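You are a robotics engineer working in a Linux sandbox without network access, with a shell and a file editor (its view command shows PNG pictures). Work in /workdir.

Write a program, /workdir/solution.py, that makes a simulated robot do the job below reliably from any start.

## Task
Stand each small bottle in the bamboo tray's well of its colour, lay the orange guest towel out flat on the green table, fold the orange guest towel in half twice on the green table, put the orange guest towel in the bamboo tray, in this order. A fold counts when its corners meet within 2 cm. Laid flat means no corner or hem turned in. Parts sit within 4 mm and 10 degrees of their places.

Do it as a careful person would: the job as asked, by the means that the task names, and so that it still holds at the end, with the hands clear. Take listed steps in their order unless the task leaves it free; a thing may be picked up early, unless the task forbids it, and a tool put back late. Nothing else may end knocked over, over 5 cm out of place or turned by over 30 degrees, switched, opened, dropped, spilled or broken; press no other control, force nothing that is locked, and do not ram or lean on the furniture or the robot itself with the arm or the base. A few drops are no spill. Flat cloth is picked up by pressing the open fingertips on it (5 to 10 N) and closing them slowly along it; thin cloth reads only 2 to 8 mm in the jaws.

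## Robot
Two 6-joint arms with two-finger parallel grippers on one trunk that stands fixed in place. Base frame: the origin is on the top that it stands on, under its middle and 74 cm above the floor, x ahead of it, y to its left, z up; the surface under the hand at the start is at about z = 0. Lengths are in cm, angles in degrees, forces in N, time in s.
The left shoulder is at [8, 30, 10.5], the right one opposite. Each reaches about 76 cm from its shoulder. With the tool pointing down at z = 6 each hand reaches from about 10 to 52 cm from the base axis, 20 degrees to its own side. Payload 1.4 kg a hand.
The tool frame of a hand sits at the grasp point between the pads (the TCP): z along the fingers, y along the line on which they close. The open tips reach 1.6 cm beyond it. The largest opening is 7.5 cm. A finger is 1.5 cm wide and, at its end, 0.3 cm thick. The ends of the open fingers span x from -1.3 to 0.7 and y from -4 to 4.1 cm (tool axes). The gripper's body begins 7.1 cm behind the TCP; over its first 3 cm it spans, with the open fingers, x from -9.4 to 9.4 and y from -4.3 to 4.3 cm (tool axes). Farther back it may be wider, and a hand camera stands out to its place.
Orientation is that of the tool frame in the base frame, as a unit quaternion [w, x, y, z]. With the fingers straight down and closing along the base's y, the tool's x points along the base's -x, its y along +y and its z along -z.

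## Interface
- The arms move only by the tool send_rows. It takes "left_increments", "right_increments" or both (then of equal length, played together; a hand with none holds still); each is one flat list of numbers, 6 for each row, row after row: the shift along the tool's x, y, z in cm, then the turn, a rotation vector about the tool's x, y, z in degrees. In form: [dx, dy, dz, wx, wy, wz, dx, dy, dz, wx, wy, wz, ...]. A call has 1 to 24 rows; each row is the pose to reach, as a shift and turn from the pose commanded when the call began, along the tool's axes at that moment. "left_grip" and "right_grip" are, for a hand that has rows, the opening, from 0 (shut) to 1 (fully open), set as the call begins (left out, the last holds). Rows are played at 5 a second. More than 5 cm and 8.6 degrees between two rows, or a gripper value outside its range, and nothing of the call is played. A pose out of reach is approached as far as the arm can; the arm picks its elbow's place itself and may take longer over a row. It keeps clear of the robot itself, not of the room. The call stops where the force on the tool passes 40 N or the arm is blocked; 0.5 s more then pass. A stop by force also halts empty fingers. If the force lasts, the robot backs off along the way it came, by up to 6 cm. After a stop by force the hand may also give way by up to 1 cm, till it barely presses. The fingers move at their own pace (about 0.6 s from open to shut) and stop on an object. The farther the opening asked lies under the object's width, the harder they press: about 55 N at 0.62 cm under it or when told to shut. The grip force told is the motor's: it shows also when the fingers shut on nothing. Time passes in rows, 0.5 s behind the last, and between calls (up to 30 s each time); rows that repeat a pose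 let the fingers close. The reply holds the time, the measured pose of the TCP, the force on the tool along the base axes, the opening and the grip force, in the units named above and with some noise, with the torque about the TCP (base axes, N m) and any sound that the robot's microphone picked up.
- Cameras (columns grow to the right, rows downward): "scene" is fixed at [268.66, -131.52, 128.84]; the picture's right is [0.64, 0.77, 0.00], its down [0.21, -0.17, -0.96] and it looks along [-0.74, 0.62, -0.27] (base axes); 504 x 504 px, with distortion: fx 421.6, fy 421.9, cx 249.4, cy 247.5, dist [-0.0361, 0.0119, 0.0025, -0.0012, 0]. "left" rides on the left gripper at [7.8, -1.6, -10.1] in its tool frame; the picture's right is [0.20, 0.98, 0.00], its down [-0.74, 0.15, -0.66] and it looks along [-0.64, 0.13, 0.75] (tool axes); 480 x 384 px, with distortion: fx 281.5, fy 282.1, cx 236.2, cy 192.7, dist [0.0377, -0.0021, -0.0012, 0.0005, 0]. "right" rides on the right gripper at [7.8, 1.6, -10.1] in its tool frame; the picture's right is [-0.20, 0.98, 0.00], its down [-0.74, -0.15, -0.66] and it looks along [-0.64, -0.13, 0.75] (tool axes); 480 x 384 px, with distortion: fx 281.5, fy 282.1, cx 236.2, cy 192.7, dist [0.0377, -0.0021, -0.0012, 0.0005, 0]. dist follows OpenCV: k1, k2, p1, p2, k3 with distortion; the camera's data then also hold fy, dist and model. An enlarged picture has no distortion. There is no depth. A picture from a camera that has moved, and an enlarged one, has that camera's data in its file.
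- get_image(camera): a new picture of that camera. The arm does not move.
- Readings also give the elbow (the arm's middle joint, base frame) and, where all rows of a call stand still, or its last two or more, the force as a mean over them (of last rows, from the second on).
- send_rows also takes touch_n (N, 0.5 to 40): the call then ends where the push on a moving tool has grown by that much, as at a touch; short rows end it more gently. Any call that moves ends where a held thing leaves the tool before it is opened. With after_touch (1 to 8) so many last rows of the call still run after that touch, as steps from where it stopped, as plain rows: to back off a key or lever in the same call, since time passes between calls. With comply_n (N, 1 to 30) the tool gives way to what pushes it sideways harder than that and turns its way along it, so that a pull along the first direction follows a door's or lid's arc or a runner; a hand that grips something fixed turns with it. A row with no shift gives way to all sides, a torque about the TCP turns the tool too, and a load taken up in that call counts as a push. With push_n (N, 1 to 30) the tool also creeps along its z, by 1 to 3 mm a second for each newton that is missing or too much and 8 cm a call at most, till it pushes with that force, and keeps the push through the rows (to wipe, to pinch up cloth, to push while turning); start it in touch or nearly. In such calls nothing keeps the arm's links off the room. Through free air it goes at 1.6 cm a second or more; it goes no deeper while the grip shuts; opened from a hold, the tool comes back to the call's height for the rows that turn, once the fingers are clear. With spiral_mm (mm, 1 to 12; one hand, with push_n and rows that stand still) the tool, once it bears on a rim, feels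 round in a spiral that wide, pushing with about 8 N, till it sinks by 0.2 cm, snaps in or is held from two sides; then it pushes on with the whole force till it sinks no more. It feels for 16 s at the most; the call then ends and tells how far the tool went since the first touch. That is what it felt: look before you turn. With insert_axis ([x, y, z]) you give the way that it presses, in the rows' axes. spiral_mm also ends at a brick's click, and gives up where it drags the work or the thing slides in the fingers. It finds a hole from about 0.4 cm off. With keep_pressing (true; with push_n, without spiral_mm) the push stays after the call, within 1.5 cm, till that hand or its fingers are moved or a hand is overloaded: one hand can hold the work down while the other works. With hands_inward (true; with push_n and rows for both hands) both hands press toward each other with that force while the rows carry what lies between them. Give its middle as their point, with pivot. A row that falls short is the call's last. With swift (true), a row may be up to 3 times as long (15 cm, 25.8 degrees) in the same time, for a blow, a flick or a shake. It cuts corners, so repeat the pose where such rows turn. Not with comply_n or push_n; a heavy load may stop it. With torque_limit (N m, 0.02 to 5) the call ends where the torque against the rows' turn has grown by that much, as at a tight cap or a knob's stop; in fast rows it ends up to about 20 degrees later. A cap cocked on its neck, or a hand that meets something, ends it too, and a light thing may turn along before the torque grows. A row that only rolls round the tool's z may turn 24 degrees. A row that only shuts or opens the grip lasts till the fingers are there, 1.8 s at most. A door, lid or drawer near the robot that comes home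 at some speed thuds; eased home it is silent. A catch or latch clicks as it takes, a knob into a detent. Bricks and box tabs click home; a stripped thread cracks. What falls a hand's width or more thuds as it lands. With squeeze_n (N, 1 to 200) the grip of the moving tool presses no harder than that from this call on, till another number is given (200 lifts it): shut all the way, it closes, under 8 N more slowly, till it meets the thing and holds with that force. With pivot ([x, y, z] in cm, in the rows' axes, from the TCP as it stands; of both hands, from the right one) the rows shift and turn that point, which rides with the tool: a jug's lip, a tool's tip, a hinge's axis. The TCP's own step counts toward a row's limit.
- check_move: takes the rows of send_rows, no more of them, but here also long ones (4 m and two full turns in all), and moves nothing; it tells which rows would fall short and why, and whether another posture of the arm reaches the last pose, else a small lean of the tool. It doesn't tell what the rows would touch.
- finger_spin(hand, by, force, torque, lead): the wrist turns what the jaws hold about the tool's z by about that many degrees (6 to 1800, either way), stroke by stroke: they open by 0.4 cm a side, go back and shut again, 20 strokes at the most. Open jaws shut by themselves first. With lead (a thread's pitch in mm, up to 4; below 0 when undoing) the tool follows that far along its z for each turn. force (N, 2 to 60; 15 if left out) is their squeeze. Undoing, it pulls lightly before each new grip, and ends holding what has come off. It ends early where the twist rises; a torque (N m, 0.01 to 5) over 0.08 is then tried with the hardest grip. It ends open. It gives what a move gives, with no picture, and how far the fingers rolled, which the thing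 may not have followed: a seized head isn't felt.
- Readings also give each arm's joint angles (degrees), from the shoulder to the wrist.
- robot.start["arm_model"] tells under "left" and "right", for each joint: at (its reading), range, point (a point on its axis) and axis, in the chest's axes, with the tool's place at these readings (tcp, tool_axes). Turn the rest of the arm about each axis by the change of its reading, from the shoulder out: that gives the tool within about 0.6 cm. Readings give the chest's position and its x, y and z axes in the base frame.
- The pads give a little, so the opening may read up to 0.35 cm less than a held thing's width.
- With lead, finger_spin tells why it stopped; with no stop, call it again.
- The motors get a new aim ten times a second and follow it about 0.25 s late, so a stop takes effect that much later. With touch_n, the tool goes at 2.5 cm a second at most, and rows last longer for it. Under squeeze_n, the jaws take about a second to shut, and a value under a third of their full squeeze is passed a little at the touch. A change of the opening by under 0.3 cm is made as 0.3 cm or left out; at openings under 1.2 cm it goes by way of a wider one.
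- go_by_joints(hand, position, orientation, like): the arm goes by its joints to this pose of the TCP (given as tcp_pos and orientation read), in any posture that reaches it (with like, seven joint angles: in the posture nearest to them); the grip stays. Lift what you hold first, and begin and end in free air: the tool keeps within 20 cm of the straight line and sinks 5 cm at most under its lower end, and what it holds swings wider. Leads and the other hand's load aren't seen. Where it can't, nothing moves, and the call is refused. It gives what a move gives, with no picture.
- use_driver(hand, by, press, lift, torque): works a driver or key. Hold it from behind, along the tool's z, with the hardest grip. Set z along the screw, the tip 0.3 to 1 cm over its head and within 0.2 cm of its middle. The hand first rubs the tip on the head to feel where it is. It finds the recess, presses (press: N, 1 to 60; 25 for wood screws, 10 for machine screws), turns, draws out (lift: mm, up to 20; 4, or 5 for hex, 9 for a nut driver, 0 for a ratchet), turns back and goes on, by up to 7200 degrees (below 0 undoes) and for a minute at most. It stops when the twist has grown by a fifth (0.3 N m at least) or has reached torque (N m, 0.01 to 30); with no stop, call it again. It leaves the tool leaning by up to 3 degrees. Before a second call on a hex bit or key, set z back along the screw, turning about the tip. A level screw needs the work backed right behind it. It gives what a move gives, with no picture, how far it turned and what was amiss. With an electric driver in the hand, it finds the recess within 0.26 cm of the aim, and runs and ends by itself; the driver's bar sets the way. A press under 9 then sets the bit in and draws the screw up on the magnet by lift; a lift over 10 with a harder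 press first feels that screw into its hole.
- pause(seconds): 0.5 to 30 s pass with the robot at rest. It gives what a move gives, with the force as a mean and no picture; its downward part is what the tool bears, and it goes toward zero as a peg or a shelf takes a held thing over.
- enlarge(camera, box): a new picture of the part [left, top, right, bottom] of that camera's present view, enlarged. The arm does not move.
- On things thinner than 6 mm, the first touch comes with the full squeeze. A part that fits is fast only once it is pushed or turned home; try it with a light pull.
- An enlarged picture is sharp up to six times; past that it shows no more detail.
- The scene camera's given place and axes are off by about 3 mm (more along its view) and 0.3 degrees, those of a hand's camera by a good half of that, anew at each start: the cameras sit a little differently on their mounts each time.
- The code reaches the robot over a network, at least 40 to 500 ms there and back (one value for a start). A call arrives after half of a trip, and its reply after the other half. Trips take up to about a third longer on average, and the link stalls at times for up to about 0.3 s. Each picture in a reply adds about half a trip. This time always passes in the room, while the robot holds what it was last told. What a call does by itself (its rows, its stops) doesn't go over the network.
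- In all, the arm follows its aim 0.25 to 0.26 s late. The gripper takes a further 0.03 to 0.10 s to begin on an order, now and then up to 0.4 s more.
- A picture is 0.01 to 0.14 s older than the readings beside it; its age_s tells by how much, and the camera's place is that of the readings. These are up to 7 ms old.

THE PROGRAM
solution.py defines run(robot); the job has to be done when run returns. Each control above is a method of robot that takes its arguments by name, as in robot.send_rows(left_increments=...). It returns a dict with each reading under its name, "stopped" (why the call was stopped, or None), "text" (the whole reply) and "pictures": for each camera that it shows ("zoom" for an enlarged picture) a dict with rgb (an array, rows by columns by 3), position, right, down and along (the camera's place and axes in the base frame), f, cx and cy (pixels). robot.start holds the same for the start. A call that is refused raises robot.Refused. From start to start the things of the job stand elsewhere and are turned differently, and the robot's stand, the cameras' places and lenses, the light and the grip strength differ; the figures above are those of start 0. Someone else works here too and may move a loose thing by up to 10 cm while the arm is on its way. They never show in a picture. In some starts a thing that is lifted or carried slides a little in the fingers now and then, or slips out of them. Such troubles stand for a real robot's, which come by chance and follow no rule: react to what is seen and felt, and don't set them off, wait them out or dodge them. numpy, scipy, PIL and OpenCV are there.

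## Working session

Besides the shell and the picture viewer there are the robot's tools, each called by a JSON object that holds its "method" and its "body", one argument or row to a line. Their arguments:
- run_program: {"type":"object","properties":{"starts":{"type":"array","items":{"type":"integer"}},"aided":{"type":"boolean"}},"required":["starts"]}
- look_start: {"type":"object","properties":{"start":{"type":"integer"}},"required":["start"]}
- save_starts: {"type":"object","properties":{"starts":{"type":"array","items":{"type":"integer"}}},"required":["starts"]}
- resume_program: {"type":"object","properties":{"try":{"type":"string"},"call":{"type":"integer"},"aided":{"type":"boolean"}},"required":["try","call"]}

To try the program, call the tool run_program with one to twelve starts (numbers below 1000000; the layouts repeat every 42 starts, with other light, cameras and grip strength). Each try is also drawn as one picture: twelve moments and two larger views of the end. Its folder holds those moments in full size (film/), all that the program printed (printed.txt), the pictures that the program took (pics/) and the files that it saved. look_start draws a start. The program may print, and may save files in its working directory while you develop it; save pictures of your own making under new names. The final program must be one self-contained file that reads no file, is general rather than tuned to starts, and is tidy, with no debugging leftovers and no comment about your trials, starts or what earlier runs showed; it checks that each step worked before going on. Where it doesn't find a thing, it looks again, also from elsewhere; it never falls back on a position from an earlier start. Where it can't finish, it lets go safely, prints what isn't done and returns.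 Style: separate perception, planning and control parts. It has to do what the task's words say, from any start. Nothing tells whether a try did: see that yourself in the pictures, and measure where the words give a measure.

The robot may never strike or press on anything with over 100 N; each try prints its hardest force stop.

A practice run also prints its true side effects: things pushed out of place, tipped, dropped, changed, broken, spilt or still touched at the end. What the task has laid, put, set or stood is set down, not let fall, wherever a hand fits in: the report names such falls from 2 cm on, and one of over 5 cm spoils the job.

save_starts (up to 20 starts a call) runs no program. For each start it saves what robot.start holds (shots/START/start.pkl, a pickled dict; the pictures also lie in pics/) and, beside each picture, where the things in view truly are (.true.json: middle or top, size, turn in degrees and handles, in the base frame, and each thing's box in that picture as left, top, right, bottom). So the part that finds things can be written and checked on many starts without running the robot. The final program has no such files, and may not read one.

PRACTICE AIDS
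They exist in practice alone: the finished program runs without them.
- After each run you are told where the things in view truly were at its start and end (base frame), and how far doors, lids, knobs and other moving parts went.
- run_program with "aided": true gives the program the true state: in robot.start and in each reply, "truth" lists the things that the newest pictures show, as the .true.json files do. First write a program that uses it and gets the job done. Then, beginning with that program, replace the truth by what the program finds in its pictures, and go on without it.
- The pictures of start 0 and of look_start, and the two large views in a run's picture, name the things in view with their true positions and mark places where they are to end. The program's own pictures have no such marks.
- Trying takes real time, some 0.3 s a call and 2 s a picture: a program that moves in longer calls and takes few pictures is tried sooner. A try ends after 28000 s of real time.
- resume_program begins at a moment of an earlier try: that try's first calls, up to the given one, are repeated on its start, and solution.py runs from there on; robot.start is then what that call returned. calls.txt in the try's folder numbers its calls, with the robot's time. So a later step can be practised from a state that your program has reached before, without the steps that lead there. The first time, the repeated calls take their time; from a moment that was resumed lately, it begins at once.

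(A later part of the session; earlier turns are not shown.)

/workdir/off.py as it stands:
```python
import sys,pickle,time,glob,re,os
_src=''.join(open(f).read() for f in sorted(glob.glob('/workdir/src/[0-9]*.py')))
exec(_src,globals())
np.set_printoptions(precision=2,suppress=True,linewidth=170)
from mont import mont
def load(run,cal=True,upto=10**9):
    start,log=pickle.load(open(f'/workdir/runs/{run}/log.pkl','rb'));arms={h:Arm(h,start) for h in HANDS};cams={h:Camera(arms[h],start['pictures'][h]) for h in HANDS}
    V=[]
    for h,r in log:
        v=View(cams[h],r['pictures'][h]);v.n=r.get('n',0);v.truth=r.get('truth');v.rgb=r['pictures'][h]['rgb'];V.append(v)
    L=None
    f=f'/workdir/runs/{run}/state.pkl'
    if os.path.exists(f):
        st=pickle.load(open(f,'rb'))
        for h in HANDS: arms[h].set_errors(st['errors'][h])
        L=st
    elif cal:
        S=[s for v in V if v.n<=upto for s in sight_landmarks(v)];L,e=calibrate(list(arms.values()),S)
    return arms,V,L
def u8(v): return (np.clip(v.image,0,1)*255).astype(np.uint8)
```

```bash
cd /workdir && cat src/50_survey.py src/70_main.py exp/common.py exp/e35.py
```

```text
# ======================================================================================
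# The job
# ======================================================================================


def persist(step, attempts, recover=None):
    """Runs a step until it works out, with a recovery before each new attempt."""
    for attempt in range(attempts):
        try:
            if attempt and recover:
                recover()
            return step()
        except Setback as setback:
            if attempt == attempts - 1:
                raise
            print(f"Trying again: {setback}.")


class Scene:
    """What the robot knows of the table, and the looking that keeps it up to date."""

    def __init__(self, skills):
        self.skills = skills
        self.table = self.tray = None
        self.bottles = {}

    def blocks(self, without=None):
        """The obstacles on the table, less the bottle of one colour."""
        bottles = [bottle.block() for colour, bottle in self.bottles.items() if colour != without]
        if without and self.bottles[without].stands:
            return [self.table.clutter, self.tray.block] + bottles
        clutter = self.table.clutter.without(self.bottles[without].block(), 5.5) if without else self.table.clutter
        return [clutter.without(self.tray.block, 2.5), self.tray.walls] + bottles

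    def is_seated(self, colour):
        bottle = self.bottles[colour]
        return bottle.stands and norm(bottle.foot - at_height(self.tray.wells[colour], TRAY_FLOOR)) < 0.9

    def cover(self, hand, cells, most, distances=(35, 60)):
        """Views by one hand that together show as many of these points as they can."""
        joints, shown, fineness = self.skills.viewpoints(hand, cells, distances, 45)
        shown &= fineness > 0.3
        views = []
        while len(views) < most and shown.sum(axis=1).max(initial=0) > len(cells) / 80:
            best = (shown.sum(axis=1) / len(cells) - joint_distance(joints, self.skills.joints(hand)) / 6000).argmax()
            views.append(self.skills.view_from(hand, joints[best]))
            shown = shown & ~shown[best]
        return views

    def scan(self):
        """Views of the whole workspace, each arm covering its own side."""
        views = []
        for hand in HANDS:
            cells = at_height(np.mgrid[6:66:4, -8:72:4].reshape(2, -1).T * [1, SIDE[hand]], 0)
            views += self.cover(hand, cells[norm(cells - self.skills.arms[hand].base) > 14], 5)
            self.skills.park(hand)
        return views

    def study(self, hand, places, count, distances, steepness):
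        """Views of some points from very different postures."""
        joints, shown, _ = self.skills.viewpoints(hand, places, distances, steepness)
        if not shown.any():
            return []
        share = shown.mean(axis=1)
        postures = diverse(joints[share >= 0.8 * share.max()], count, self.skills.joints(hand))
        return [self.skills.view_from(hand, posture) for posture in postures]

    def survey(self):
        """Finds the wells and the bottles, calibrates both arms on them and maps the table."""
        arms = list(self.skills.arms.values())
        scan = self.scan()
        sightings = [sighting for view in scan for sighting in sight_landmarks(view)]
        places = agreed_places(sightings)
        groups = [np.array([place for name, place in places.items() if name[0] == kind]) for kind in ("well", "cap")]
        if not all(len(group) for group in groups):
            raise Setback("the wells or the bottles are not to be seen")
        for hand in HANDS:
            near, far = sorted(groups, key=lambda group: -SIDE[hand] * group[:, 1].mean())
            views = self.study(hand, near, 9, (18, 40), 45) + self.study(hand, far, 2, (28, 50), 35)
            sightings += [sighting for view in views for sighting in sight_landmarks(view)]
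            self.skills.park(hand)
        places, misses = calibrate(arms, sightings)
        if np.mean(misses < 3) < 0.8 or len(places) < 2 * len(COLOURS):
            raise Setback("the views of the wells and the bottles do not agree")
        self.bottles = {colour: bottle_under(places["cap", colour]) for colour in COLOURS}
        self.tray = Tray({colour: places["well", colour] for colour in COLOURS}, scan)
        self.table = TableMap(scan)

    def sight_wells(self, views, reach):
        """Pairs of where a well was and where its ring, or the bottle in it, shows now."""
        pairs = []
        for view, (colour, well) in itertools.product(views, self.tray.wells.items()):
            seen = find_well(view, colour, well, reach, 0.45)
            if seen is None and self.is_seated(colour):
                seen = find_cap(view, colour, TRAY_FLOOR + BOTTLE_HEIGHT, well, reach + 1)
            if seen is not None:
                pairs.append((well[:2], seen[:2]))
        return np.array(pairs).reshape(-1, 2, 2)

    def find_tray(self):
        """Looks for the row of wells again; bottles that stand in it have moved with it."""
        seated = [colour for colour in COLOURS if self.is_seated(colour)]
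        for spread in (5, 12):
            wells = np.array(list(self.tray.wells.values()))
            hand = nearest_hand(wells.mean(axis=0))
            around = (wells[[0, -1], None] + at_height(spread * direction(np.arange(0, 360, 90)), 0)).reshape(-1, 3)
            views = self.study(hand, np.vstack([wells, around]), 3, (22, 45), 50)
            self.skills.park(hand)
            move = fit_plane_move(self.sight_wells(views, 13))
            if move is not None:
                self.tray = Tray({colour: at_height(move(well), TRAY_TOP) for colour, well in self.tray.wells.items()}, views)
                self.bottles.update({colour: Bottle(at_height(self.tray.wells[colour], TRAY_FLOOR), UP) for colour in seated})
                return views
        raise Setback("the wells are not to be seen")

    def check_wells(self):
        """Looks for each bottle whose cap does not show over its well."""
        missing = set(COLOURS)
        for _ in range(2):
            views = self.find_tray()
            for view, colour in itertools.product(views, list(missing)):
                well = self.tray.wells[colour]
                cap = find_cap(view, colour, TRAY_FLOOR + BOTTLE_HEIGHT, well, 2.0)
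                if cap is not None and norm((cap - well)[:2]) < 0.9:
                    missing.discard(colour)
            if not missing:
                return
        scan = self.scan()
        for colour in missing:
            self.find_bottle(colour, scan)

    def find_bottle(self, colour, scan):
        """Looks for a bottle where it last was, then wherever its colour shows."""
        last = self.bottles[colour].point(GRIP_HEIGHT)
        patches = [place for view in scan for place in view.patches(colour, 3.0, 25)]
        places = [last] + sorted(patches, key=lambda place: norm(place - last))
        for _ in range(4):
            if not places:
                break
            place, hand = places[0], nearest_hand(places[0])
            targets = np.vstack([plane_grid(place, 4, 4, z).reshape(-1, 3) for z in (0, BOTTLE_HEIGHT)])
            views = self.study(hand, targets, 4, (20, 36), 58)
            self.skills.park(hand)
            bottle = views and (find_standing_bottle(views, colour, place) or find_lying_bottle(views, colour, place))
            if bottle:
                self.bottles[colour] = bottle
                return
            places = [other for other in places if norm((other - place)[:2]) > 6]
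        raise Setback(f"the {colour} bottle is not to be seen")

    def review(self):
        """Maps the table anew and looks for the tray and for each bottle that is not where it was."""
        scan = self.scan()
        self.table = TableMap(scan)
        self.find_tray()
        for colour, bottle in self.bottles.items():
            caps = [find_cap(view, colour, bottle.cap[2], bottle.cap, 2.0) for view in scan if bottle.stands]
            if not self.is_seated(colour) and not any(cap is not None and norm(cap - bottle.cap) < 0.5 for cap in caps):
                self.find_bottle(colour, scan)

    def map_middle(self):
        """Maps the table between the arms anew, with second looks at what has not shown."""
        views, cells = [], at_height(np.mgrid[8:64:2, -50:51:2].reshape(2, -1).T, 0)
        cells = cells[(self.table.inside(cells) > -1) | (cells[:, 0] < 30)]
        for most in (3, 2, 1):
            for hand in HANDS:
                own = cells[cells[:, 1] * SIDE[hand] > -4]
                if len(own) > 5:
                    views += self.cover(hand, own, most)
                    self.skills.park(hand)
            self.table = TableMap(views)
            cells = self.table.unseen[::5]
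            cells = cells[(cells[:, 0] > 13) & (np.abs(cells[:, 1]) < 45) & (self.tray.side_distance(cells) > 0)]
        return views


def run(robot):
    skills = Skills(robot)
    scene = Scene(skills)
    bottles, towel = BottleWork(skills, scene), TowelWork(skills, scene)
    steps = [("finding the wells and the bottles", lambda: persist(scene.survey, 3), skills.withdraw),
             ("standing the bottles in their wells", bottles.run, bottles.free_hands),
             ("laying the towel flat, folding it and putting it in the tray", towel.run, towel.free_hands),
             ("the last check of the bottles", bottles.run, bottles.free_hands)]
    for index, (_, step, let_go) in enumerate(steps):
        try:
            step()
        except Setback as setback:
            with contextlib.suppress(Setback):
                let_go()
            print(f"Giving up: {setback}. Not done: " + "; ".join(name for name, _, _ in steps[index:]) + ".")
            return
    print("Done: the bottles stand in their wells and the folded towel lies in the tray.")

# ---------------- dev helpers
import time,pickle,os,sys
np.set_printoptions(precision=2,suppress=True,linewidth=170)
class Dev:
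    def __init__(s,robot,m=None):
        s.r=robot;s.t0=time.time();s.truth=robot.start.get('truth')
        if 'left' not in robot.start.get('pictures',{}) or 'right' not in robot.start.get('pictures',{}):
            P={}
            for h in HANDS: r=robot.get_image(camera=h);P[h]=r['pictures'][h]
            robot.start=dict(robot.pause(seconds=0.5));robot.start['pictures']=P
        s.m=m or Motion(robot)
    def say(s,tag,*hands):
        l=s.m.readings
        for h in hands or HANDS:
            p,R=s.m.pose(h);print(f"{tag} {h[0]} t={l['clock']:.0f} p={p} z={R[:,2]} F={s.m.force(h)} w={l[h+'_width']} g={l[h+'_grip_force']} {l['stopped'] or ''}",flush=True)
    def zoom(s,c=(33,0,8),half=36):
        k=s.sc=getattr(s,'sc',None) or s.r.start['pictures'].get('scene') or s.r.get_image(camera='scene')['pictures']['scene']
        X=np.array([k['right'],k['down'],k['along']])@(np.array(c)-k['position']);u=X[:2]/X[2]*k['f']+[k['cx'],k['cy']];r=half/X[2]*k['f']
        r=s.r.enlarge(camera='scene',box=[int(v) for v in np.clip([u[0]-r,u[1]-r,u[0]+r,u[1]+r],0,503)])
        if r.get('truth'): s.truth=r['truth']
    def pic(s,h):
        r=s.r.get_image(camera=h)
        if r.get('truth'): s.truth=r['truth']
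        return r['pictures'][h]
    def towel(s,tag='',**kw):
        s.zoom(**kw)
        for o in s.truth or []:
            if 'towel' in o['name']:
                C=np.array(o['own_corners']);print(tag,'TOWEL',o['own_corners'],'top',o['top_z'],'open',o['lies_open'],'edges',norm(C-np.roll(C,-1,0)),flush=True);return C
    def goq(s,goals):
        s.m.follow({h:np.linspace(s.m.joints(h),q,40) for h,q in goals.items()})
    def pinch(s,T,opening=3.5,push=7,look=False,above=4):
        """T: hand -> (xy, axes)"""
        m=s.m
        m.glide({h:[(at_height(p,2+above),R)] for h,(p,R) in T.items()},grips={h:opening for h in T})
        m.shift({h:-UP*(above-1.5) for h in T});s.say('near',*T)
        m.hold_still(T,10,push_n=push);s.say('push',*T)
        if look:[s.pic(h) for h in T]
        m.set_jaws({h:0 for h in T},6,push_n=push);s.say('shut',*T)
REST=np.array([0,-5,95,85,0,0.])
class Tap:
    def __init__(s,r): s.r=r;s.log=[];s.start=r.start;s.Refused=r.Refused;s.n=0;s.truth=None;s.trace=[]
    def __getattr__(s,n):
        f=getattr(s.r,n)
        def g(**k):
            r=f(**k);s.n+=1
            if r.get('truth'): s.truth=r['truth']
            if n=='get_image' and k['camera']!='scene': s.log.append((k['camera'],{'pictures':r['pictures'],'truth':r.get('truth'),'n':s.n}))
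            if 'clock' in r: s.trace.append((s.n,n,k,{a:b for a,b in r.items() if a not in('pictures','truth','text')}))
            if r.get('stopped') and 'sank and' not in r['stopped']: print('STOPPED',s.n,r['stopped'][:90])
            return r
        return g
    def save(s): pickle.dump((dict(s.start),s.log),open('log.pkl','wb'));pickle.dump(s.trace,open('trace.pkl','wb'))

def save_state(k,sc,name='state.pkl'):
    pickle.dump(dict(errors={h:k.arms[h].errors for h in HANDS},wells=sc.tray.wells,along=sc.tray.along,bottles={c:(b.foot,b.axis) for c,b in sc.bottles.items()}),open(name,'wb'))
def restore(robot,run):
    """Skills and Scene of an earlier run, for a resumed program"""
    start,log=pickle.load(open(f'/workdir/runs/{run}/log.pkl','rb'));st=pickle.load(open(f'/workdir/runs/{run}/state.pkl','rb'))
    now=robot.pause(seconds=0.5);robot.start=start;k=Skills(robot);k.readings=now
    for h in HANDS:k.arms[h].set_errors(st['errors'][h])
    sc=Scene(k);scan=[View(k.cameras[h],r['pictures'][h]) for h,r in log[:10]]
    sc.table=TableMap(scan);sc.tray=Tray(st['wells'],scan);sc.tray.__init__(st['wells'],scan);sc.bottles={c:Bottle(*b) for c,b in st['bottles'].items()}
    save_state(k,sc);return k,sc
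def guarded(f):
    def run(robot):
        import traceback
        robot=Tap(robot)
        try: f(robot)
        except Exception as e: print('FAILED',robot.n,repr(e),[f'{t.name}:{t.lineno}' for t in traceback.extract_tb(e.__traceback__)][1:])
        finally: robot.save()
    return run
TOWEL_MOVES=17
@guarded
def run(robot):
    k=Skills(robot);sc=Scene(k);d=Dev(robot,k);B=BottleWork(k,sc);W=TowelWork(k,sc)
    persist(sc.survey,3);save_state(k,sc)
    B.run();print('bottles done',robot.n,k.readings['clock'],flush=True);save_state(k,sc)
    old=Outline.setback
    def setback(*a):
        r=old(*a);print('  sb %.1f'%r[0],end=' ');return r
    Outline.setback=setback
    trace_spread(robot,W,d);W.run();B.run();print('DONE',robot.n,k.readings['clock'])
```

```bash
cd /workdir; cat exp/tw.py exp/pk.py; cat t64.py
```

```text
import glob
A=np.array
CALS=pickle.load(open('/workdir/cals.pkl','rb'));CAL={n:v[0] for n,v in CALS.items()}
def boot(robot,n=None):
    """Skills, Scene, Dev with a calibration saved earlier for the same start"""
    if n is None: n=which(robot)
    k,sc=restore(robot,CAL[n]);d=Dev(robot,k);d.n=n
    return k,sc,d
def over(k,h,c,dist=(38,55),spread=(22,15)):
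    T=at_height(A(c)[:2]+np.mgrid[-1:2,-1:2].reshape(2,-1).T*spread,0)
    J,shown,f=k.viewpoints(h,T,dist,55)
    return k.view_from(h,J[(shown.sum(1)+f.min(1)*2-joint_distance(J,k.joints(h))/300).argmax()])
def grab(k,d,T,opening=3.5,push=7,look=False):
    """T: hand -> (xy, yaw)"""
    P={}
    for h,(p,yaw) in T.items():
        arm=k.arms[h];q=arm.reach(at_height(p,3.0),tool_axes(yaw));R=arm.pose(q)[1]
        if k.pose(h)[0][2]>9 and norm(k.pose(h)[0][:2]-p[:2])>8: k.travel(h,arm.reach(at_height(p,HOVER),R),opening)
        P[h]=(p,R)
    d.pinch(P,opening,push,look,above=5)
def draw(o,name,marks=(),site=None):
    c=o.border.mean(0);g=plane_grid(c,32,.125,.3)[::-1,::-1]
    best=max(o.views,key=lambda v:v.sample(v.mask('towel'),at_height(FINE_CELLS[o.mask][::50],.3)).sum())
    im=np.ascontiguousarray((np.clip(best.sample(best.image,g),0,1)*255).astype(np.uint8))
    px=lambda p:np.round(np.stack([(c[1]+32-A(p)[...,1])*8,(c[0]+32-A(p)[...,0])*8],-1)).astype(np.int32)
    for p in px(o.border[::3]):
        if 0<=p.min() and p.max()<513: im[p[1],p[0]]=(0,0,255)
    for q in o.corners[:8]:
        cv2.circle(im,tuple(px(q.tip).tolist()),4,(255,255,255),1);cv2.putText(im,f'{q.doubt:.1f} {q.runs[0]:.0f}/{q.runs[1]:.0f}',tuple((px(q.tip)+[5,-4]).tolist()),0,.4,(255,255,255),1)
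    for i,p in enumerate(marks): cv2.putText(im,str(i),tuple((px(p)+[-4,4]).tolist()),0,.45,(0,0,0),2)
    if site: cv2.polylines(im,[px(site.point(A([22,22,-22,-22]),A([14.5,-14.5,-14.5,14.5])))],True,(0,255,255),1)
    os.makedirs('pics',exist_ok=True);cv2.imwrite(f'pics/o_{name}.png',im[...,::-1])
def corners(robot):
    for o in robot.truth or []:
        if 'towel' in o['name']: return A(o['own_corners']),o
    return np.zeros((4,3)),dict(lies_open=0,top_z=0)
def show(robot,W,tag):
    C,o=corners(robot);draw(W.outline,f'{robot.n:03d}_{tag}',C,W.site)
    print(tag,'n',robot.n,'C',C.tolist(),'open',o['lies_open'],'top',o['top_z'],'area',round(W.outline.area),flush=True);return C
SITES={17:(A([36.,0]),0),14:(A([36,-5.]),0),3:(A([36.,0]),0),8:(A([36.,-1]),0),1:(A([36.,-2]),3),26:(A([35.,-4]),0),32:(A([39.,-18]),-3),39:(A([35.,15]),0)}
def wboot(robot,n=None):
    k,sc,d=boot(robot,n);W=TowelWork(k,sc);sc.bottles.update({c+'2':Bottle(at_height(w,TRAY_FLOOR),UP) for c,w in sc.tray.wells.items()});sc.bottles.update({o['name']:Bottle(at_height(o['centre'],.4),UP) for o in d.truth or [] if 'bottle' in o['name']});W.site=Site(*SITES.get(d.n,SITES[17]));return k,sc,d,W
def nearest(o,p): return min(o.corners,key=lambda c:norm(c.tip-A(p)[:2]))
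def both(d): [d.pic(h) for h in HANDS]

def sheet_line(W,yaw=None):
    S=W.outline.sheet(W.site.yaw if yaw is None else yaw);print('  sheet',S.centre,round(S.yaw,1),S.size,[(c.tip.round(1).tolist(),round(float(c.doubt),1)) for c in S.corners.values()],'rag',round(S.raggedness,1),flush=True);return S
def trace_work(W,d,zoom=True,pics=False,cy=None):
    """prints after takes, carries and releases"""
    k=W.skills
    def wrapm(name,after):
        f=getattr(W,name)
        def g(*a,**kw):
            r=None
            try: r=f(*a,**kw);return r
            finally: after(r)
        setattr(W,name,g)
    def st(tag): print(' ',tag,d.r.n,*(f"{h[0]} {W.tips(h).round(1)} w{k.width(h)}" for h in W.held),flush=True)
    def tw(tag):
        if zoom: d.towel('   '+tag,c=(34,W.site.centre[1] if cy is None else cy,6),half=24)
    def shut(r):
        st('shut')
        if pics:[d.pic(h) for h in W.held]
    wrapm('shut',shut);wrapm('shift_seen',lambda r:print('  shift',r));wrapm('tension',lambda r:print('  T',round(W.span(),1),np.round(r,1),end=''))
    if zoom: wrapm('carry',lambda r:(st('carry'),tw('')))
    wrapm('let_go',lambda r:tw('open'))

def hook(W,name,after,before=None):
    f=getattr(W,name)
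    def g(*a,**kw):
        if before: before(*a,**kw)
        r=f(*a,**kw);after(r);return r
    setattr(W,name,g)
def trace_spread(robot,W,d,verbose=False):
    k=W.skills;st={'C':np.zeros((4,3)),'stage':0}
    def looked(o):
        C,t=corners(robot);st['C']=C;st['open']=t['lies_open'];draw(W.outline,f'{robot.n:03d}',C,W.site)
    def reviewed(stage):
        C=st['C'];o=W.outline;S=W.sheet();was=st['stage']
        print(f" n{robot.n} t{k.readings['clock']:.0f} S{was}>{stage} {st['open']}",end='')
        if was or st['open']>.9: print(f" sz {S.size.round(1)} rag {S.raggedness:.1f}",end='')
        if was:
            L=S.local(C);two=W.expected[1]==2;i=np.argsort(C[:,2]+10*(L[:,1]>0)*two);D=norm(C[:,None,:2]-C[:,:2]);E=W.expected[0]
            off=L[i[[1,3]]]-L[i[[0,2]]] if two else L[i[1:]]-L[i[0]]
            print(f' at {S.centre.round()} {S.yaw:.0f} off',*('(%.1f %.1f)'%tuple(p) for p in off),'d',np.sort(D,1)[:,1].max().round(1) if two else D.max().round(1),end='')
            d.zoom(c=(*S.centre,2),half=17)
        print(flush=True)
    def chosen(G):
        print(' ',*(f"c{norm(st['C'][:,:2]-p.point).argmin()}+{norm(st['C'][:,:2]-p.point).min():.0f}" for h,(p,q) in G.items()),end=' ')
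    def stretched(span):
        print(f'span {span:.1f}',end='')
        if verbose: d.zoom(c=(42,W.site.centre[1],22),half=32)
    def folded(sheet,fold,grips):
        print(f'  fold {fold.pull:.0f}',end=' ')
    hook(W,'look',looked);hook(W,'review',reviewed,lambda stage:st.update(stage=stage));hook(W,'seize',lambda r:0,chosen);hook(W,'stretch',stretched);hook(W,'fold',lambda r:0,folded)
    hook(W,'draw_in',lambda r:print(' DRAW',r,end=''));hook(W,'shake_out',lambda r:0,lambda:print('  SHAKE',end=''))
    hook(W,'prepare',lambda r:print('site',W.site.centre,W.site.yaw));hook(W,'shut',lambda r:print('w',*(k.width(h) for h in W.held),end=' '))

def which(robot):
    k=robot.start.get('pictures',{}).get('scene') or robot.get_image(camera='scene')['pictures']['scene']
    return min(CALS,key=lambda n:norm(CALS[n][1]-k['position']))
def snapper(robot,W,d,S):
    def snap(tag,hands=None):
        hands=list(W.held) if hands is None else hands
        C,_=corners(robot);c=np.mean([W.tips(h) for h in hands],0) if hands else C.mean(0)
        d.zoom(c=at_height(c,max(c[2]-8,3)),half=22);C,o=corners(robot)
        f=lambda P:' '.join('(%.1f %.1f %.1f)'%(*S.local(p),p[2]) for p in P)
        print(f'   {tag} {robot.n} C',f(C),'|',f([W.tips(h) for h in hands]),'d %.1f'%norm(C[:,None,:2]-C[:,:2]).max(),o['lies_open'],flush=True)
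    return snap
def top_view(W,d,hand='left'):
    W.expected=ideal_sheet(W.scene.tray.bed,heading(W.scene.tray.along),SHEET_SIZES[3]),4
    W.review(3)
def ident(C):
    o=np.argsort(C[:,0]);near,far=o[:2],o[2:];near=near[np.argsort(C[near,1])];far=far[np.argsort(C[far,1])];return [far[0],near[0],near[1],far[1]]
def state(robot,W,d,tag,S):
    d.zoom(c=(*S.centre,2),half=17);C,t=corners(robot);P=C[W.ids];L=S.local(P)-S.local(P[0]);f=lambda p:'(%.1f %.1f)'%tuple(p)
    if abs(L[3,1])>10: print(f'  {tag} n{robot.n} R',f(L[1]),'L',f(L[2]-L[3]),'z',*P[:,2],flush=True)
    else: print(f'  {tag} n{robot.n} BR',f(S.local(P[0])),'TR',f(L[1]),'TL',f(L[2]),'BL',f(L[3]),'z',*P[:,2],'top',t['top_z'],'d %.1f'%norm(L[:,None]-L).max(),flush=True)
def press(W,spot,floor,opening,push):
    k=W.skills;P=[(Pinch(spot[:2]-1.1*u,u,floor=floor),0) for u in direction(np.arange(0,180,30))]
    grips=min((W.plan({h:P}) for h in HANDS),key=lambda p:p[1])[0];(h,(pinch,q)),=grips.items();p,R=k.arms[h].pose(q)
    k.travel(h,hovering(k.arms[h],q),opening);k.glide({h:[(p+4*UP,R),(p+1.6*UP,R)]},2.0);k.glide({h:[(p+1*UP,R)]},SLOW)
    o=dict(push_n=push,insert_axis=(-UP@R).tolist())
    k.hold_still([h],12,**o);return h,o
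def stroke(W,spot,floor,pull,push):
    k=W.skills;h,o=press(W,spot,floor,0,push);a=W.tips(h);F=k.force(h)
    if norm(pull)>0: k.shift({h:at_height(pull,0)},0.3,**o)
    print('   stroke',h[0],push,'z %.1f'%a[2],'F',F.round(0),k.force(h).round(0),'moved',(W.tips(h)-a).round(1),end='')
    k.shift({h:2.5*UP});k.withdraw()
def try_top(W,spot,opening,steps):
    k=W.skills;h,o=press(W,spot,1.2,opening,7);z=W.tips(h)[2]
    for w in np.linspace(opening,0,steps+1)[1:]: k.set_jaws({h:w},2 if w else 4,**(o if steps>1 else {}))
    k.shift({h:2.5*UP});print(f' top {opening}/{steps} z{z:.1f} w{k.width(h)}',end='');k.shift({h:-1.5*UP});k.set_jaws({h:opening});k.shift({h:3*UP});k.withdraw()

def resume_at(robot,size,layers):
    k,sc,d,W=wboot(robot);W.site=Site(A([34.5,0.]),0);d.zoom();C,t=corners(robot);c=A(t['centre'][:2])
    W.expected=ideal_sheet(c,27,SHEET_SIZES[size]),layers;trace_spread(robot,W,d);W.review(size)
    S=W.sheet();C=corners(robot)[0];L=S.local(C)
    W.ids=list(np.argsort(C[:,2])) if layers==4 else [0,1,2,3]
    return k,sc,d,W,S
def comb(W,point,inward,layers,floor,by,push=7,lift=True):
    k=W.skills;P=Pinch(point,inward,layers,floor)
    grips=min((W.plan({h:[(P,0)]}) for h in HANDS),key=lambda p:p[1])[0];(h,(pinch,q)),=grips.items();p,R=k.arms[h].pose(q)
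    k.travel(h,hovering(k.arms[h],q),P.opening);k.glide({h:[(p+4*UP,R),(p+2.2*UP,R)]},2.0);k.glide({h:[(p+1.2*UP,R)]},SLOW)
    o=dict(push_n=push,insert_axis=(-UP@R).tolist());k.hold_still([h],12,**o);a=W.tips(h);w=P.opening
    print('  comb',h,'z %.1f'%a[2],'miss',(k.pose(h)[0]-p).round(1),k.force(h).round(),end=' ')
    n=int(np.ceil(by/1.2))
    for i in range(n):
        w-=by/n;k.shift({h:at_height(-inward*by/n/2,0)},grips={h:w})
    print('moved',(W.tips(h)-a).round(1),k.width(h),k.force(h).round())
    return h
def off(W,h):
    W.skills.shift({h:3*UP});W.skills.withdraw()
TW=dict(t=45)
def diagonal_fold(sheet):
    along=direction(sheet.yaw);way=-across(along);t=TW['t'];tip=sheet.corners[1,1]
    inward=direction(sheet.yaw-90-t)
    left=corner_pinch(tip+0.5*way,direction(sheet.yaw-135),inward);left=Pinch(left.point-0.5*inward,inward,2)
    off=left.point-tip
    pinches={'left':left,'right':Pinch(sheet.corners[-1,1]+2.2*along,way,2)}
    goals={'left':sheet.corners[1,-1]+off-2*way*(off@way)-1.0*way,'right':sheet.corners[-1,-1]+2.0*along-1.0*way}
    return Fold(pinches,goals,way,TOWEL_WIDTH)
def watch_fold(robot,W,d):
    k=W.skills;lg=W.let_go;S0=W.sheet()
    def tell(tag):
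        d.zoom(c=W.tips('left'),half=9);P=corners(robot)[0][W.ids];t=W.tips('left');o=S0.local(P[0] if tag=='down' else S0.corners[1,1]);f=lambda p:'(%.1f %.1f %.1f)'%(*(S0.local(p)-o),p[2]);print('  ',tag,f(t),'T',f(P[2]),'B',f(P[3]),'BR',f(P[0]))
    def let_go(away):
        if len(W.held)==2: tell('down');d.pic('left')
        lg(away)
    W.let_go=let_go;hook(W,"shut",lambda r:len(W.held)==2 and tell("shut"),lambda p:len(W.held)==2 and tell('pressed'))

def regrip(robot,W,d,alpha=50,gap=1.5,advance=0.0,verbose=True):
    k=W.skills;S0=W.sheet();pinch=W.held['left'];u=pinch.inward
    def tell(tag):
        if not verbose: return
        d.zoom(c=W.tips('left'),half=9);P=corners(robot)[0][W.ids];t=W.tips('left');o=S0.local(S0.corners[1,1]);f=lambda p:'(%.1f %.1f)'%((S0.local(p)-o)[1],p[2]);print('  ',tag,f(t),'T',f(P[2]),'B',f(P[3]),'w',k.width('left'),'z',k.pose('left')[1][:,2],k.force('left').round())
    tip=at_height(W.tips('left'),0.7);R=k.pose('left')[1];now=np.degrees(np.arcsin(R[:2,2]@u))
    for a in range(alpha,10,-5):
        Q=from_rotvec(at_height(-across(u)*(a-now),0))@R;q=k.arms['left'].reach(tip-TIP_REACH*Q[:,2],Q)
        if W.clearance('left',k.body('right'))(q)>0.3: break
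    print(' regrip',a,end=' ')
    k.glide({'left':[((tip+0.4*UP)-TIP_REACH*R[:,2],R),(tip-TIP_REACH*Q[:,2],Q)]});tell('tilted')
    n=Q[:,1]*np.sign(Q[2,1]);p=tip-TIP_REACH*Q[:,2]
    k.glide({'left':[(p+n*(gap-.45)/2,Q)]},grips={'left':gap});k.hold_still(['left'],3);tell('loose')
    if advance: k.shift({'left':at_height(u*advance,0)});tell('advanced')
    k.shift({'left':-n*(gap-.45)/2},grips={'left':0});k.set_jaws({'left':0},3);tell('regripped')
    k.glide({'left':[((tip+0.8*UP)-TIP_REACH*R[:,2],R)]});tell('upright')
def nip(robot,W,d,point,inward,opening=3.8,dz=0.3,push=5,pull=1.5,floor=1.3):
    """edge pinch of the top layer: the outer finger dz above the inner one"""
    k=W.skills;S=W.sheet()
    class Nip(Pinch):
        opening=property(lambda s:opening)
    P=Nip(point,inward,(0.2-dz)/0.4,floor+dz)
    grips=min((W.plan({h:[(P,0)]}) for h in HANDS),key=lambda p:p[1])[0];(h,(pinch,q)),=grips.items();p,R=k.arms[h].pose(q)
    def tell(tag):
        d.zoom(c=W.tips(h),half=9);C=corners(robot)[0][W.ids];o=S.local(C[0]);f=lambda p:'(%.1f %.1f %.1f)'%(*(S.local(p)-o),p[2]);print('  ',tag,f(W.tips(h)),'TR',f(C[1]),'TL',f(C[2]),'BL',f(C[3]),'w',k.width(h),'BR',S.local(C[0]).round(1))
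    k.travel(h,hovering(k.arms[h],q),opening);k.glide({h:[(p+4*UP,R),(p+2.0*UP,R)]},2.0);k.glide({h:[(p+1.0*UP,R)]},SLOW)
    k.hold_still([h],12,push_n=push,insert_axis=(-UP@R).tolist());tell('pressed')
    ws=np.linspace(opening,0.5,4)
    for a,b in zip(ws,ws[1:]): k.shift({h:at_height(inward*(a-b)/2,0)},grips={h:b if b>ws[-1] else 0})
    k.set_jaws({h:0},4);tell('shut');k.shift({h:2.0*UP});tell('lifted');k.shift({h:at_height(-inward*pull,0)});tell('pulled')
    k.shift({h:(2.7-W.tips(h)[2])*UP});W.held={h:P};W.let_go(-inward);state(robot,W,d,'nipped',S)
def variant():
    import glob
    return max(int(os.path.basename(p)[:3]) for p in glob.glob('/workdir/runs/[0-9][0-9][0-9]_*'))
def watch_stow(robot,W,d,S,steps=True):
    k=W.skills;yaw0={}
    def tell(tag):
        h=next(iter(W.held),None) or yaw0['h'];y=yaw_and_slant(k.pose(h)[1])[0];yaw0.setdefault('y',y);yaw0['h']=h
        d.zoom(c=W.tips(h),half=15);P=corners(robot)[0][W.ids];F=Site(P[0,:2],S.yaw+y-yaw0['y']);print('  ',tag,'tips z %.1f'%W.tips(h)[2],*('(%.1f %.1f)'%tuple(p) for p in F.local(P[1:])),'top',corners(robot)[1]['top_z'],'w',k.width(h))
    hook(W,"shut",lambda r:tell("shut"),lambda p:tell('pressed'))
    def carry(ways,pace=3.0,checked=True):
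        (h,way),=ways.items();way=with_turns(way);t=0;tell('lifted')
        for part in (way[:5],way[5:-2],way[-2:-1],way[-1:]) if steps else (way,):
            if len(part): ClothSkills.carry(W,{h:part-[0,0,0,t]},pace);t=part[-1,3];tell('tow')
    W.carry=carry;return tell
"""corner offsets with true identities at each review"""
import sys,pickle,re,glob,numpy as np
np.set_printoptions(precision=1,suppress=True,linewidth=190,floatmode='fixed',sign=' ')
A=np.array
def go(run):
    st,log=pickle.load(open(f'{run}/log.pkl','rb'));txt=open(f'{run}/printed.txt').read()
    T={}
    for h,v in log:
        o=[o for o in v['truth'] or [] if 'towel' in o['name']]
        if o: T[v['n']]=(A(o[0]['own_corners']),o[0]['top_z'])
    at=lambda n:T[max(k for k in T if k<=n)]
    ids=None;print('==',run[5:])
    for m in re.finditer(r'n(\d+) (?:t\d+ )?S(\d)>(\d)(.*)',txt):
        n,a,b=map(int,m.groups()[:3]);C,top=at(n)
        if b==1:
            o=np.argsort(C[:,0]);near,far=o[:2],o[2:];near=near[np.argsort(C[near,1])];far=far[np.argsort(C[far,1])];ids=[far[0],near[0],near[1],far[1]];continue
        if a==0 or ids is None: continue
        y=re.search(r'at \[.*?\] (-?\d+)',m.group(4));yaw=np.radians(float(y.group(1)));P=C[ids];L=(P[:,:2]-P[0,:2])@A([[np.cos(yaw),-np.sin(yaw)],[np.sin(yaw),np.cos(yaw)]])
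        if abs(L[3,1])>10: print(f'  n{n} {a}>{b} R',L[1],'L',L[2]-L[3],'B',L[3],'z',P[:,2],top)
        else: print(f'  n{n} {a}>{b} TR',L[1],'TL',L[2],'BL',L[3],'z',P[:,2],top,'delta %.1f'%(L[3,1]-L[2,1]-L[1,1]),'d %.1f'%np.linalg.norm(L[:,None]-L,axis=-1).max())
for run in sys.argv[1:]: go(run.rstrip('/'))
```

```bash
cd /workdir && ls runs | tail -60 | tr '\n' ' '; echo; ls exp; cat dsl.py; cat runs/065_start65/printed.txt | cut -c1-220
```

```text
053_start37 053_start39 053_start4 053_start7 054_start47 054_start48 054_start51 054_start52 054_start54 054_start55 054_start57 054_start60 054_start61 054_start63 054_start70 054_start74 055_start47 055_start48 055_start51 055_start52 055_start54 055_start55 055_start57 055_start60 055_start61 055_start63 055_start70 055_start74 056_start51 057_start51 058_start51 059_start51 060_start51 061_start51 062_start51 063_start51 064_start47 064_start48 064_start51 064_start52 064_start54 064_start55 064_start57 064_start60 064_start61 064_start63 064_start70 064_start74 065_start65 065_start66 065_start67 065_start69 065_start72 065_start75 065_start76 065_start77 065_start78 065_start80 065_start82 065_start83 
common.py
e1.py
e10.py
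e11.py
e12.py
e13.py
e14.py
e15.py
e16.py
e17.py
e18.py
e19.py
e2.py
e20.py
e21.py
e22.py
e23.py
e24.py
e25.py
e26.py
e27.py
e28.py
e29.py
e3.py
e30.py
e31.py
e32.py
e33.py
e34.py
e35.py
e4.py
e5.py
e6.py
e7.py
e8.py
e9.py
ed.py
old34.txt
old34b.txt
old60.txt
old60b.txt
pk.py
tw.py
from off import *
A=np.array
def reviews(pattern='*',want=lambda r:True):
    for f in sorted(glob.glob(f'/workdir/ds/{pattern}.pkl')):
        D=pickle.load(open(f,'rb'));R=[r for r in D['reviews'] if want(r)]
        if not R: continue
        start=D['start'];arms={h:Arm(h,start) for h in HANDS};cams={h:Camera(arms[h],start['pictures'][h]) for h in HANDS}
        for h in HANDS: arms[h].set_errors(D['state']['errors'][h])
        mk=lambda L:[View(cams[h],r['pictures'][h]) for h,r in L]
        tv=mk(D['table']);table=TableMap(tv);tray=Tray(D['state']['wells'],tv)
        for r in R:
            T=[o for h,v in r['views'] for o in v['truth'] or [] if 'towel' in o['name']]
            if not T: continue
            yield dict(r,run=os.path.basename(f)[:-4],V=mk(r['views']),table=table,tray=tray,arms=arms,C=A(T[-1]['own_corners']),truth=T[-1],site=Site(*D['site']),state=D['state'])
def picture(o,marks=(),half=26,ppc=8,text='',c=None,extra=()):
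    c=o.border.mean(0) if c is None else c;g=plane_grid(c,half,1/ppc,.3)[::-1,::-1]
    best=max(o.views,key=lambda v:v.sample(v.mask('towel'),at_height(FINE_CELLS[o.mask][::50],.3)).sum())
    im=np.ascontiguousarray((np.clip(best.sample(best.image,g),0,1)*255).astype(np.uint8))
    px=lambda p:np.round(np.stack([(c[1]+half-A(p)[...,1])*ppc,(c[0]+half-A(p)[...,0])*ppc],-1)).astype(np.int32)
    for p,h in zip(px(o.border[::2]),o.from_ground(o.border[::2])>.8):
        if 0<=p.min() and p.max()<len(im): im[p[1],p[0]]=(255,0,255) if h else (0,0,255)
    for i,p in enumerate(marks): cv2.circle(im,tuple(px(p).tolist()),2,(0,0,0),-1)
    for p in extra: cv2.circle(im,tuple(px(p).tolist()),4,(255,255,255),1)
    cv2.putText(im,text,(3,14),0,.45,(255,255,255),1);return im
STOPPED 133 stopped in row 9 (left hand): the held thing left the tool; the commanded pose is now the 
Trying again: the purple bottle did not get there.
bottles done 372 717.1
site [32.5  0. ] 0
  c2+0 c3+1 w 0.23 0.43 span 31.4 n476 t907 S0>0 0.8
  c2+2 c1+2 w 0.38 0.26 span 23.8 n513 t984 S0>1 0.99 sz [43.8 27.2] rag 0.5
  fold 4 w 0.26 0.26  n544 t1052 S1>2 0.52 sz [21.3 28.2] rag 1.1 at [39.  1.] 5 off (-0.3 -1.0) (1.1 -1.1) d 1.6
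  sb 1.3 STOPPED 552 stopped in row 3 (left hand): the held thing left the tool; the commanded pose is now the 
w 0.43  n569 t1099 S2>2 0.52 sz [21.6 28.1] rag 1.0 at [34. -0.] 29 off (-0.3 -1.0) (1.0 -1.1) d 1.5
  sb 1.5   fold 0 w 0.46 0.46  n608 t1170 S2>3 0.28 sz [21.7 14.7] rag 0.4 at [38. -6.] 27 off (-0.4 -0.9) (0.1 -1.5) (-0.8 0.3) d 2.1
  sb 2.2 w 0.23  n635 t1223 S3>3 0.28 sz [22.  14.7] rag 0.3 at [38. -6.] 25 off (-0.3 -0.9) (0.1 -1.4) (-0.7 -0.0) d 1.6
  sb 1.9 w 0.81  n671 t1292 S3>4 0.26 sz [22.8 15.7] rag 1.7 at [38. 33.] -16 off (-0.6 -0.7) (0.0 -1.1) (-0.6 0.4) d 1.7
  sb 2.3 w 0.43  n696 t1336 S4>4 0.26 sz [23.1 15.9] rag 2.0 at [38. 32.] -19 off (-0.6 -0.8) (0.0 -1.0) (-0.3 0.3) d 1.4
  sb 2.3 w 0.26  n721 t1380 S4>4 0.27 sz [23.1 15.3] rag 1.3 at [38. 33.] -18 off (-0.6 -0.8) (-0.1 -0.9) (-0.1 0.5) d 1.4
DONE 733 1402.0
```

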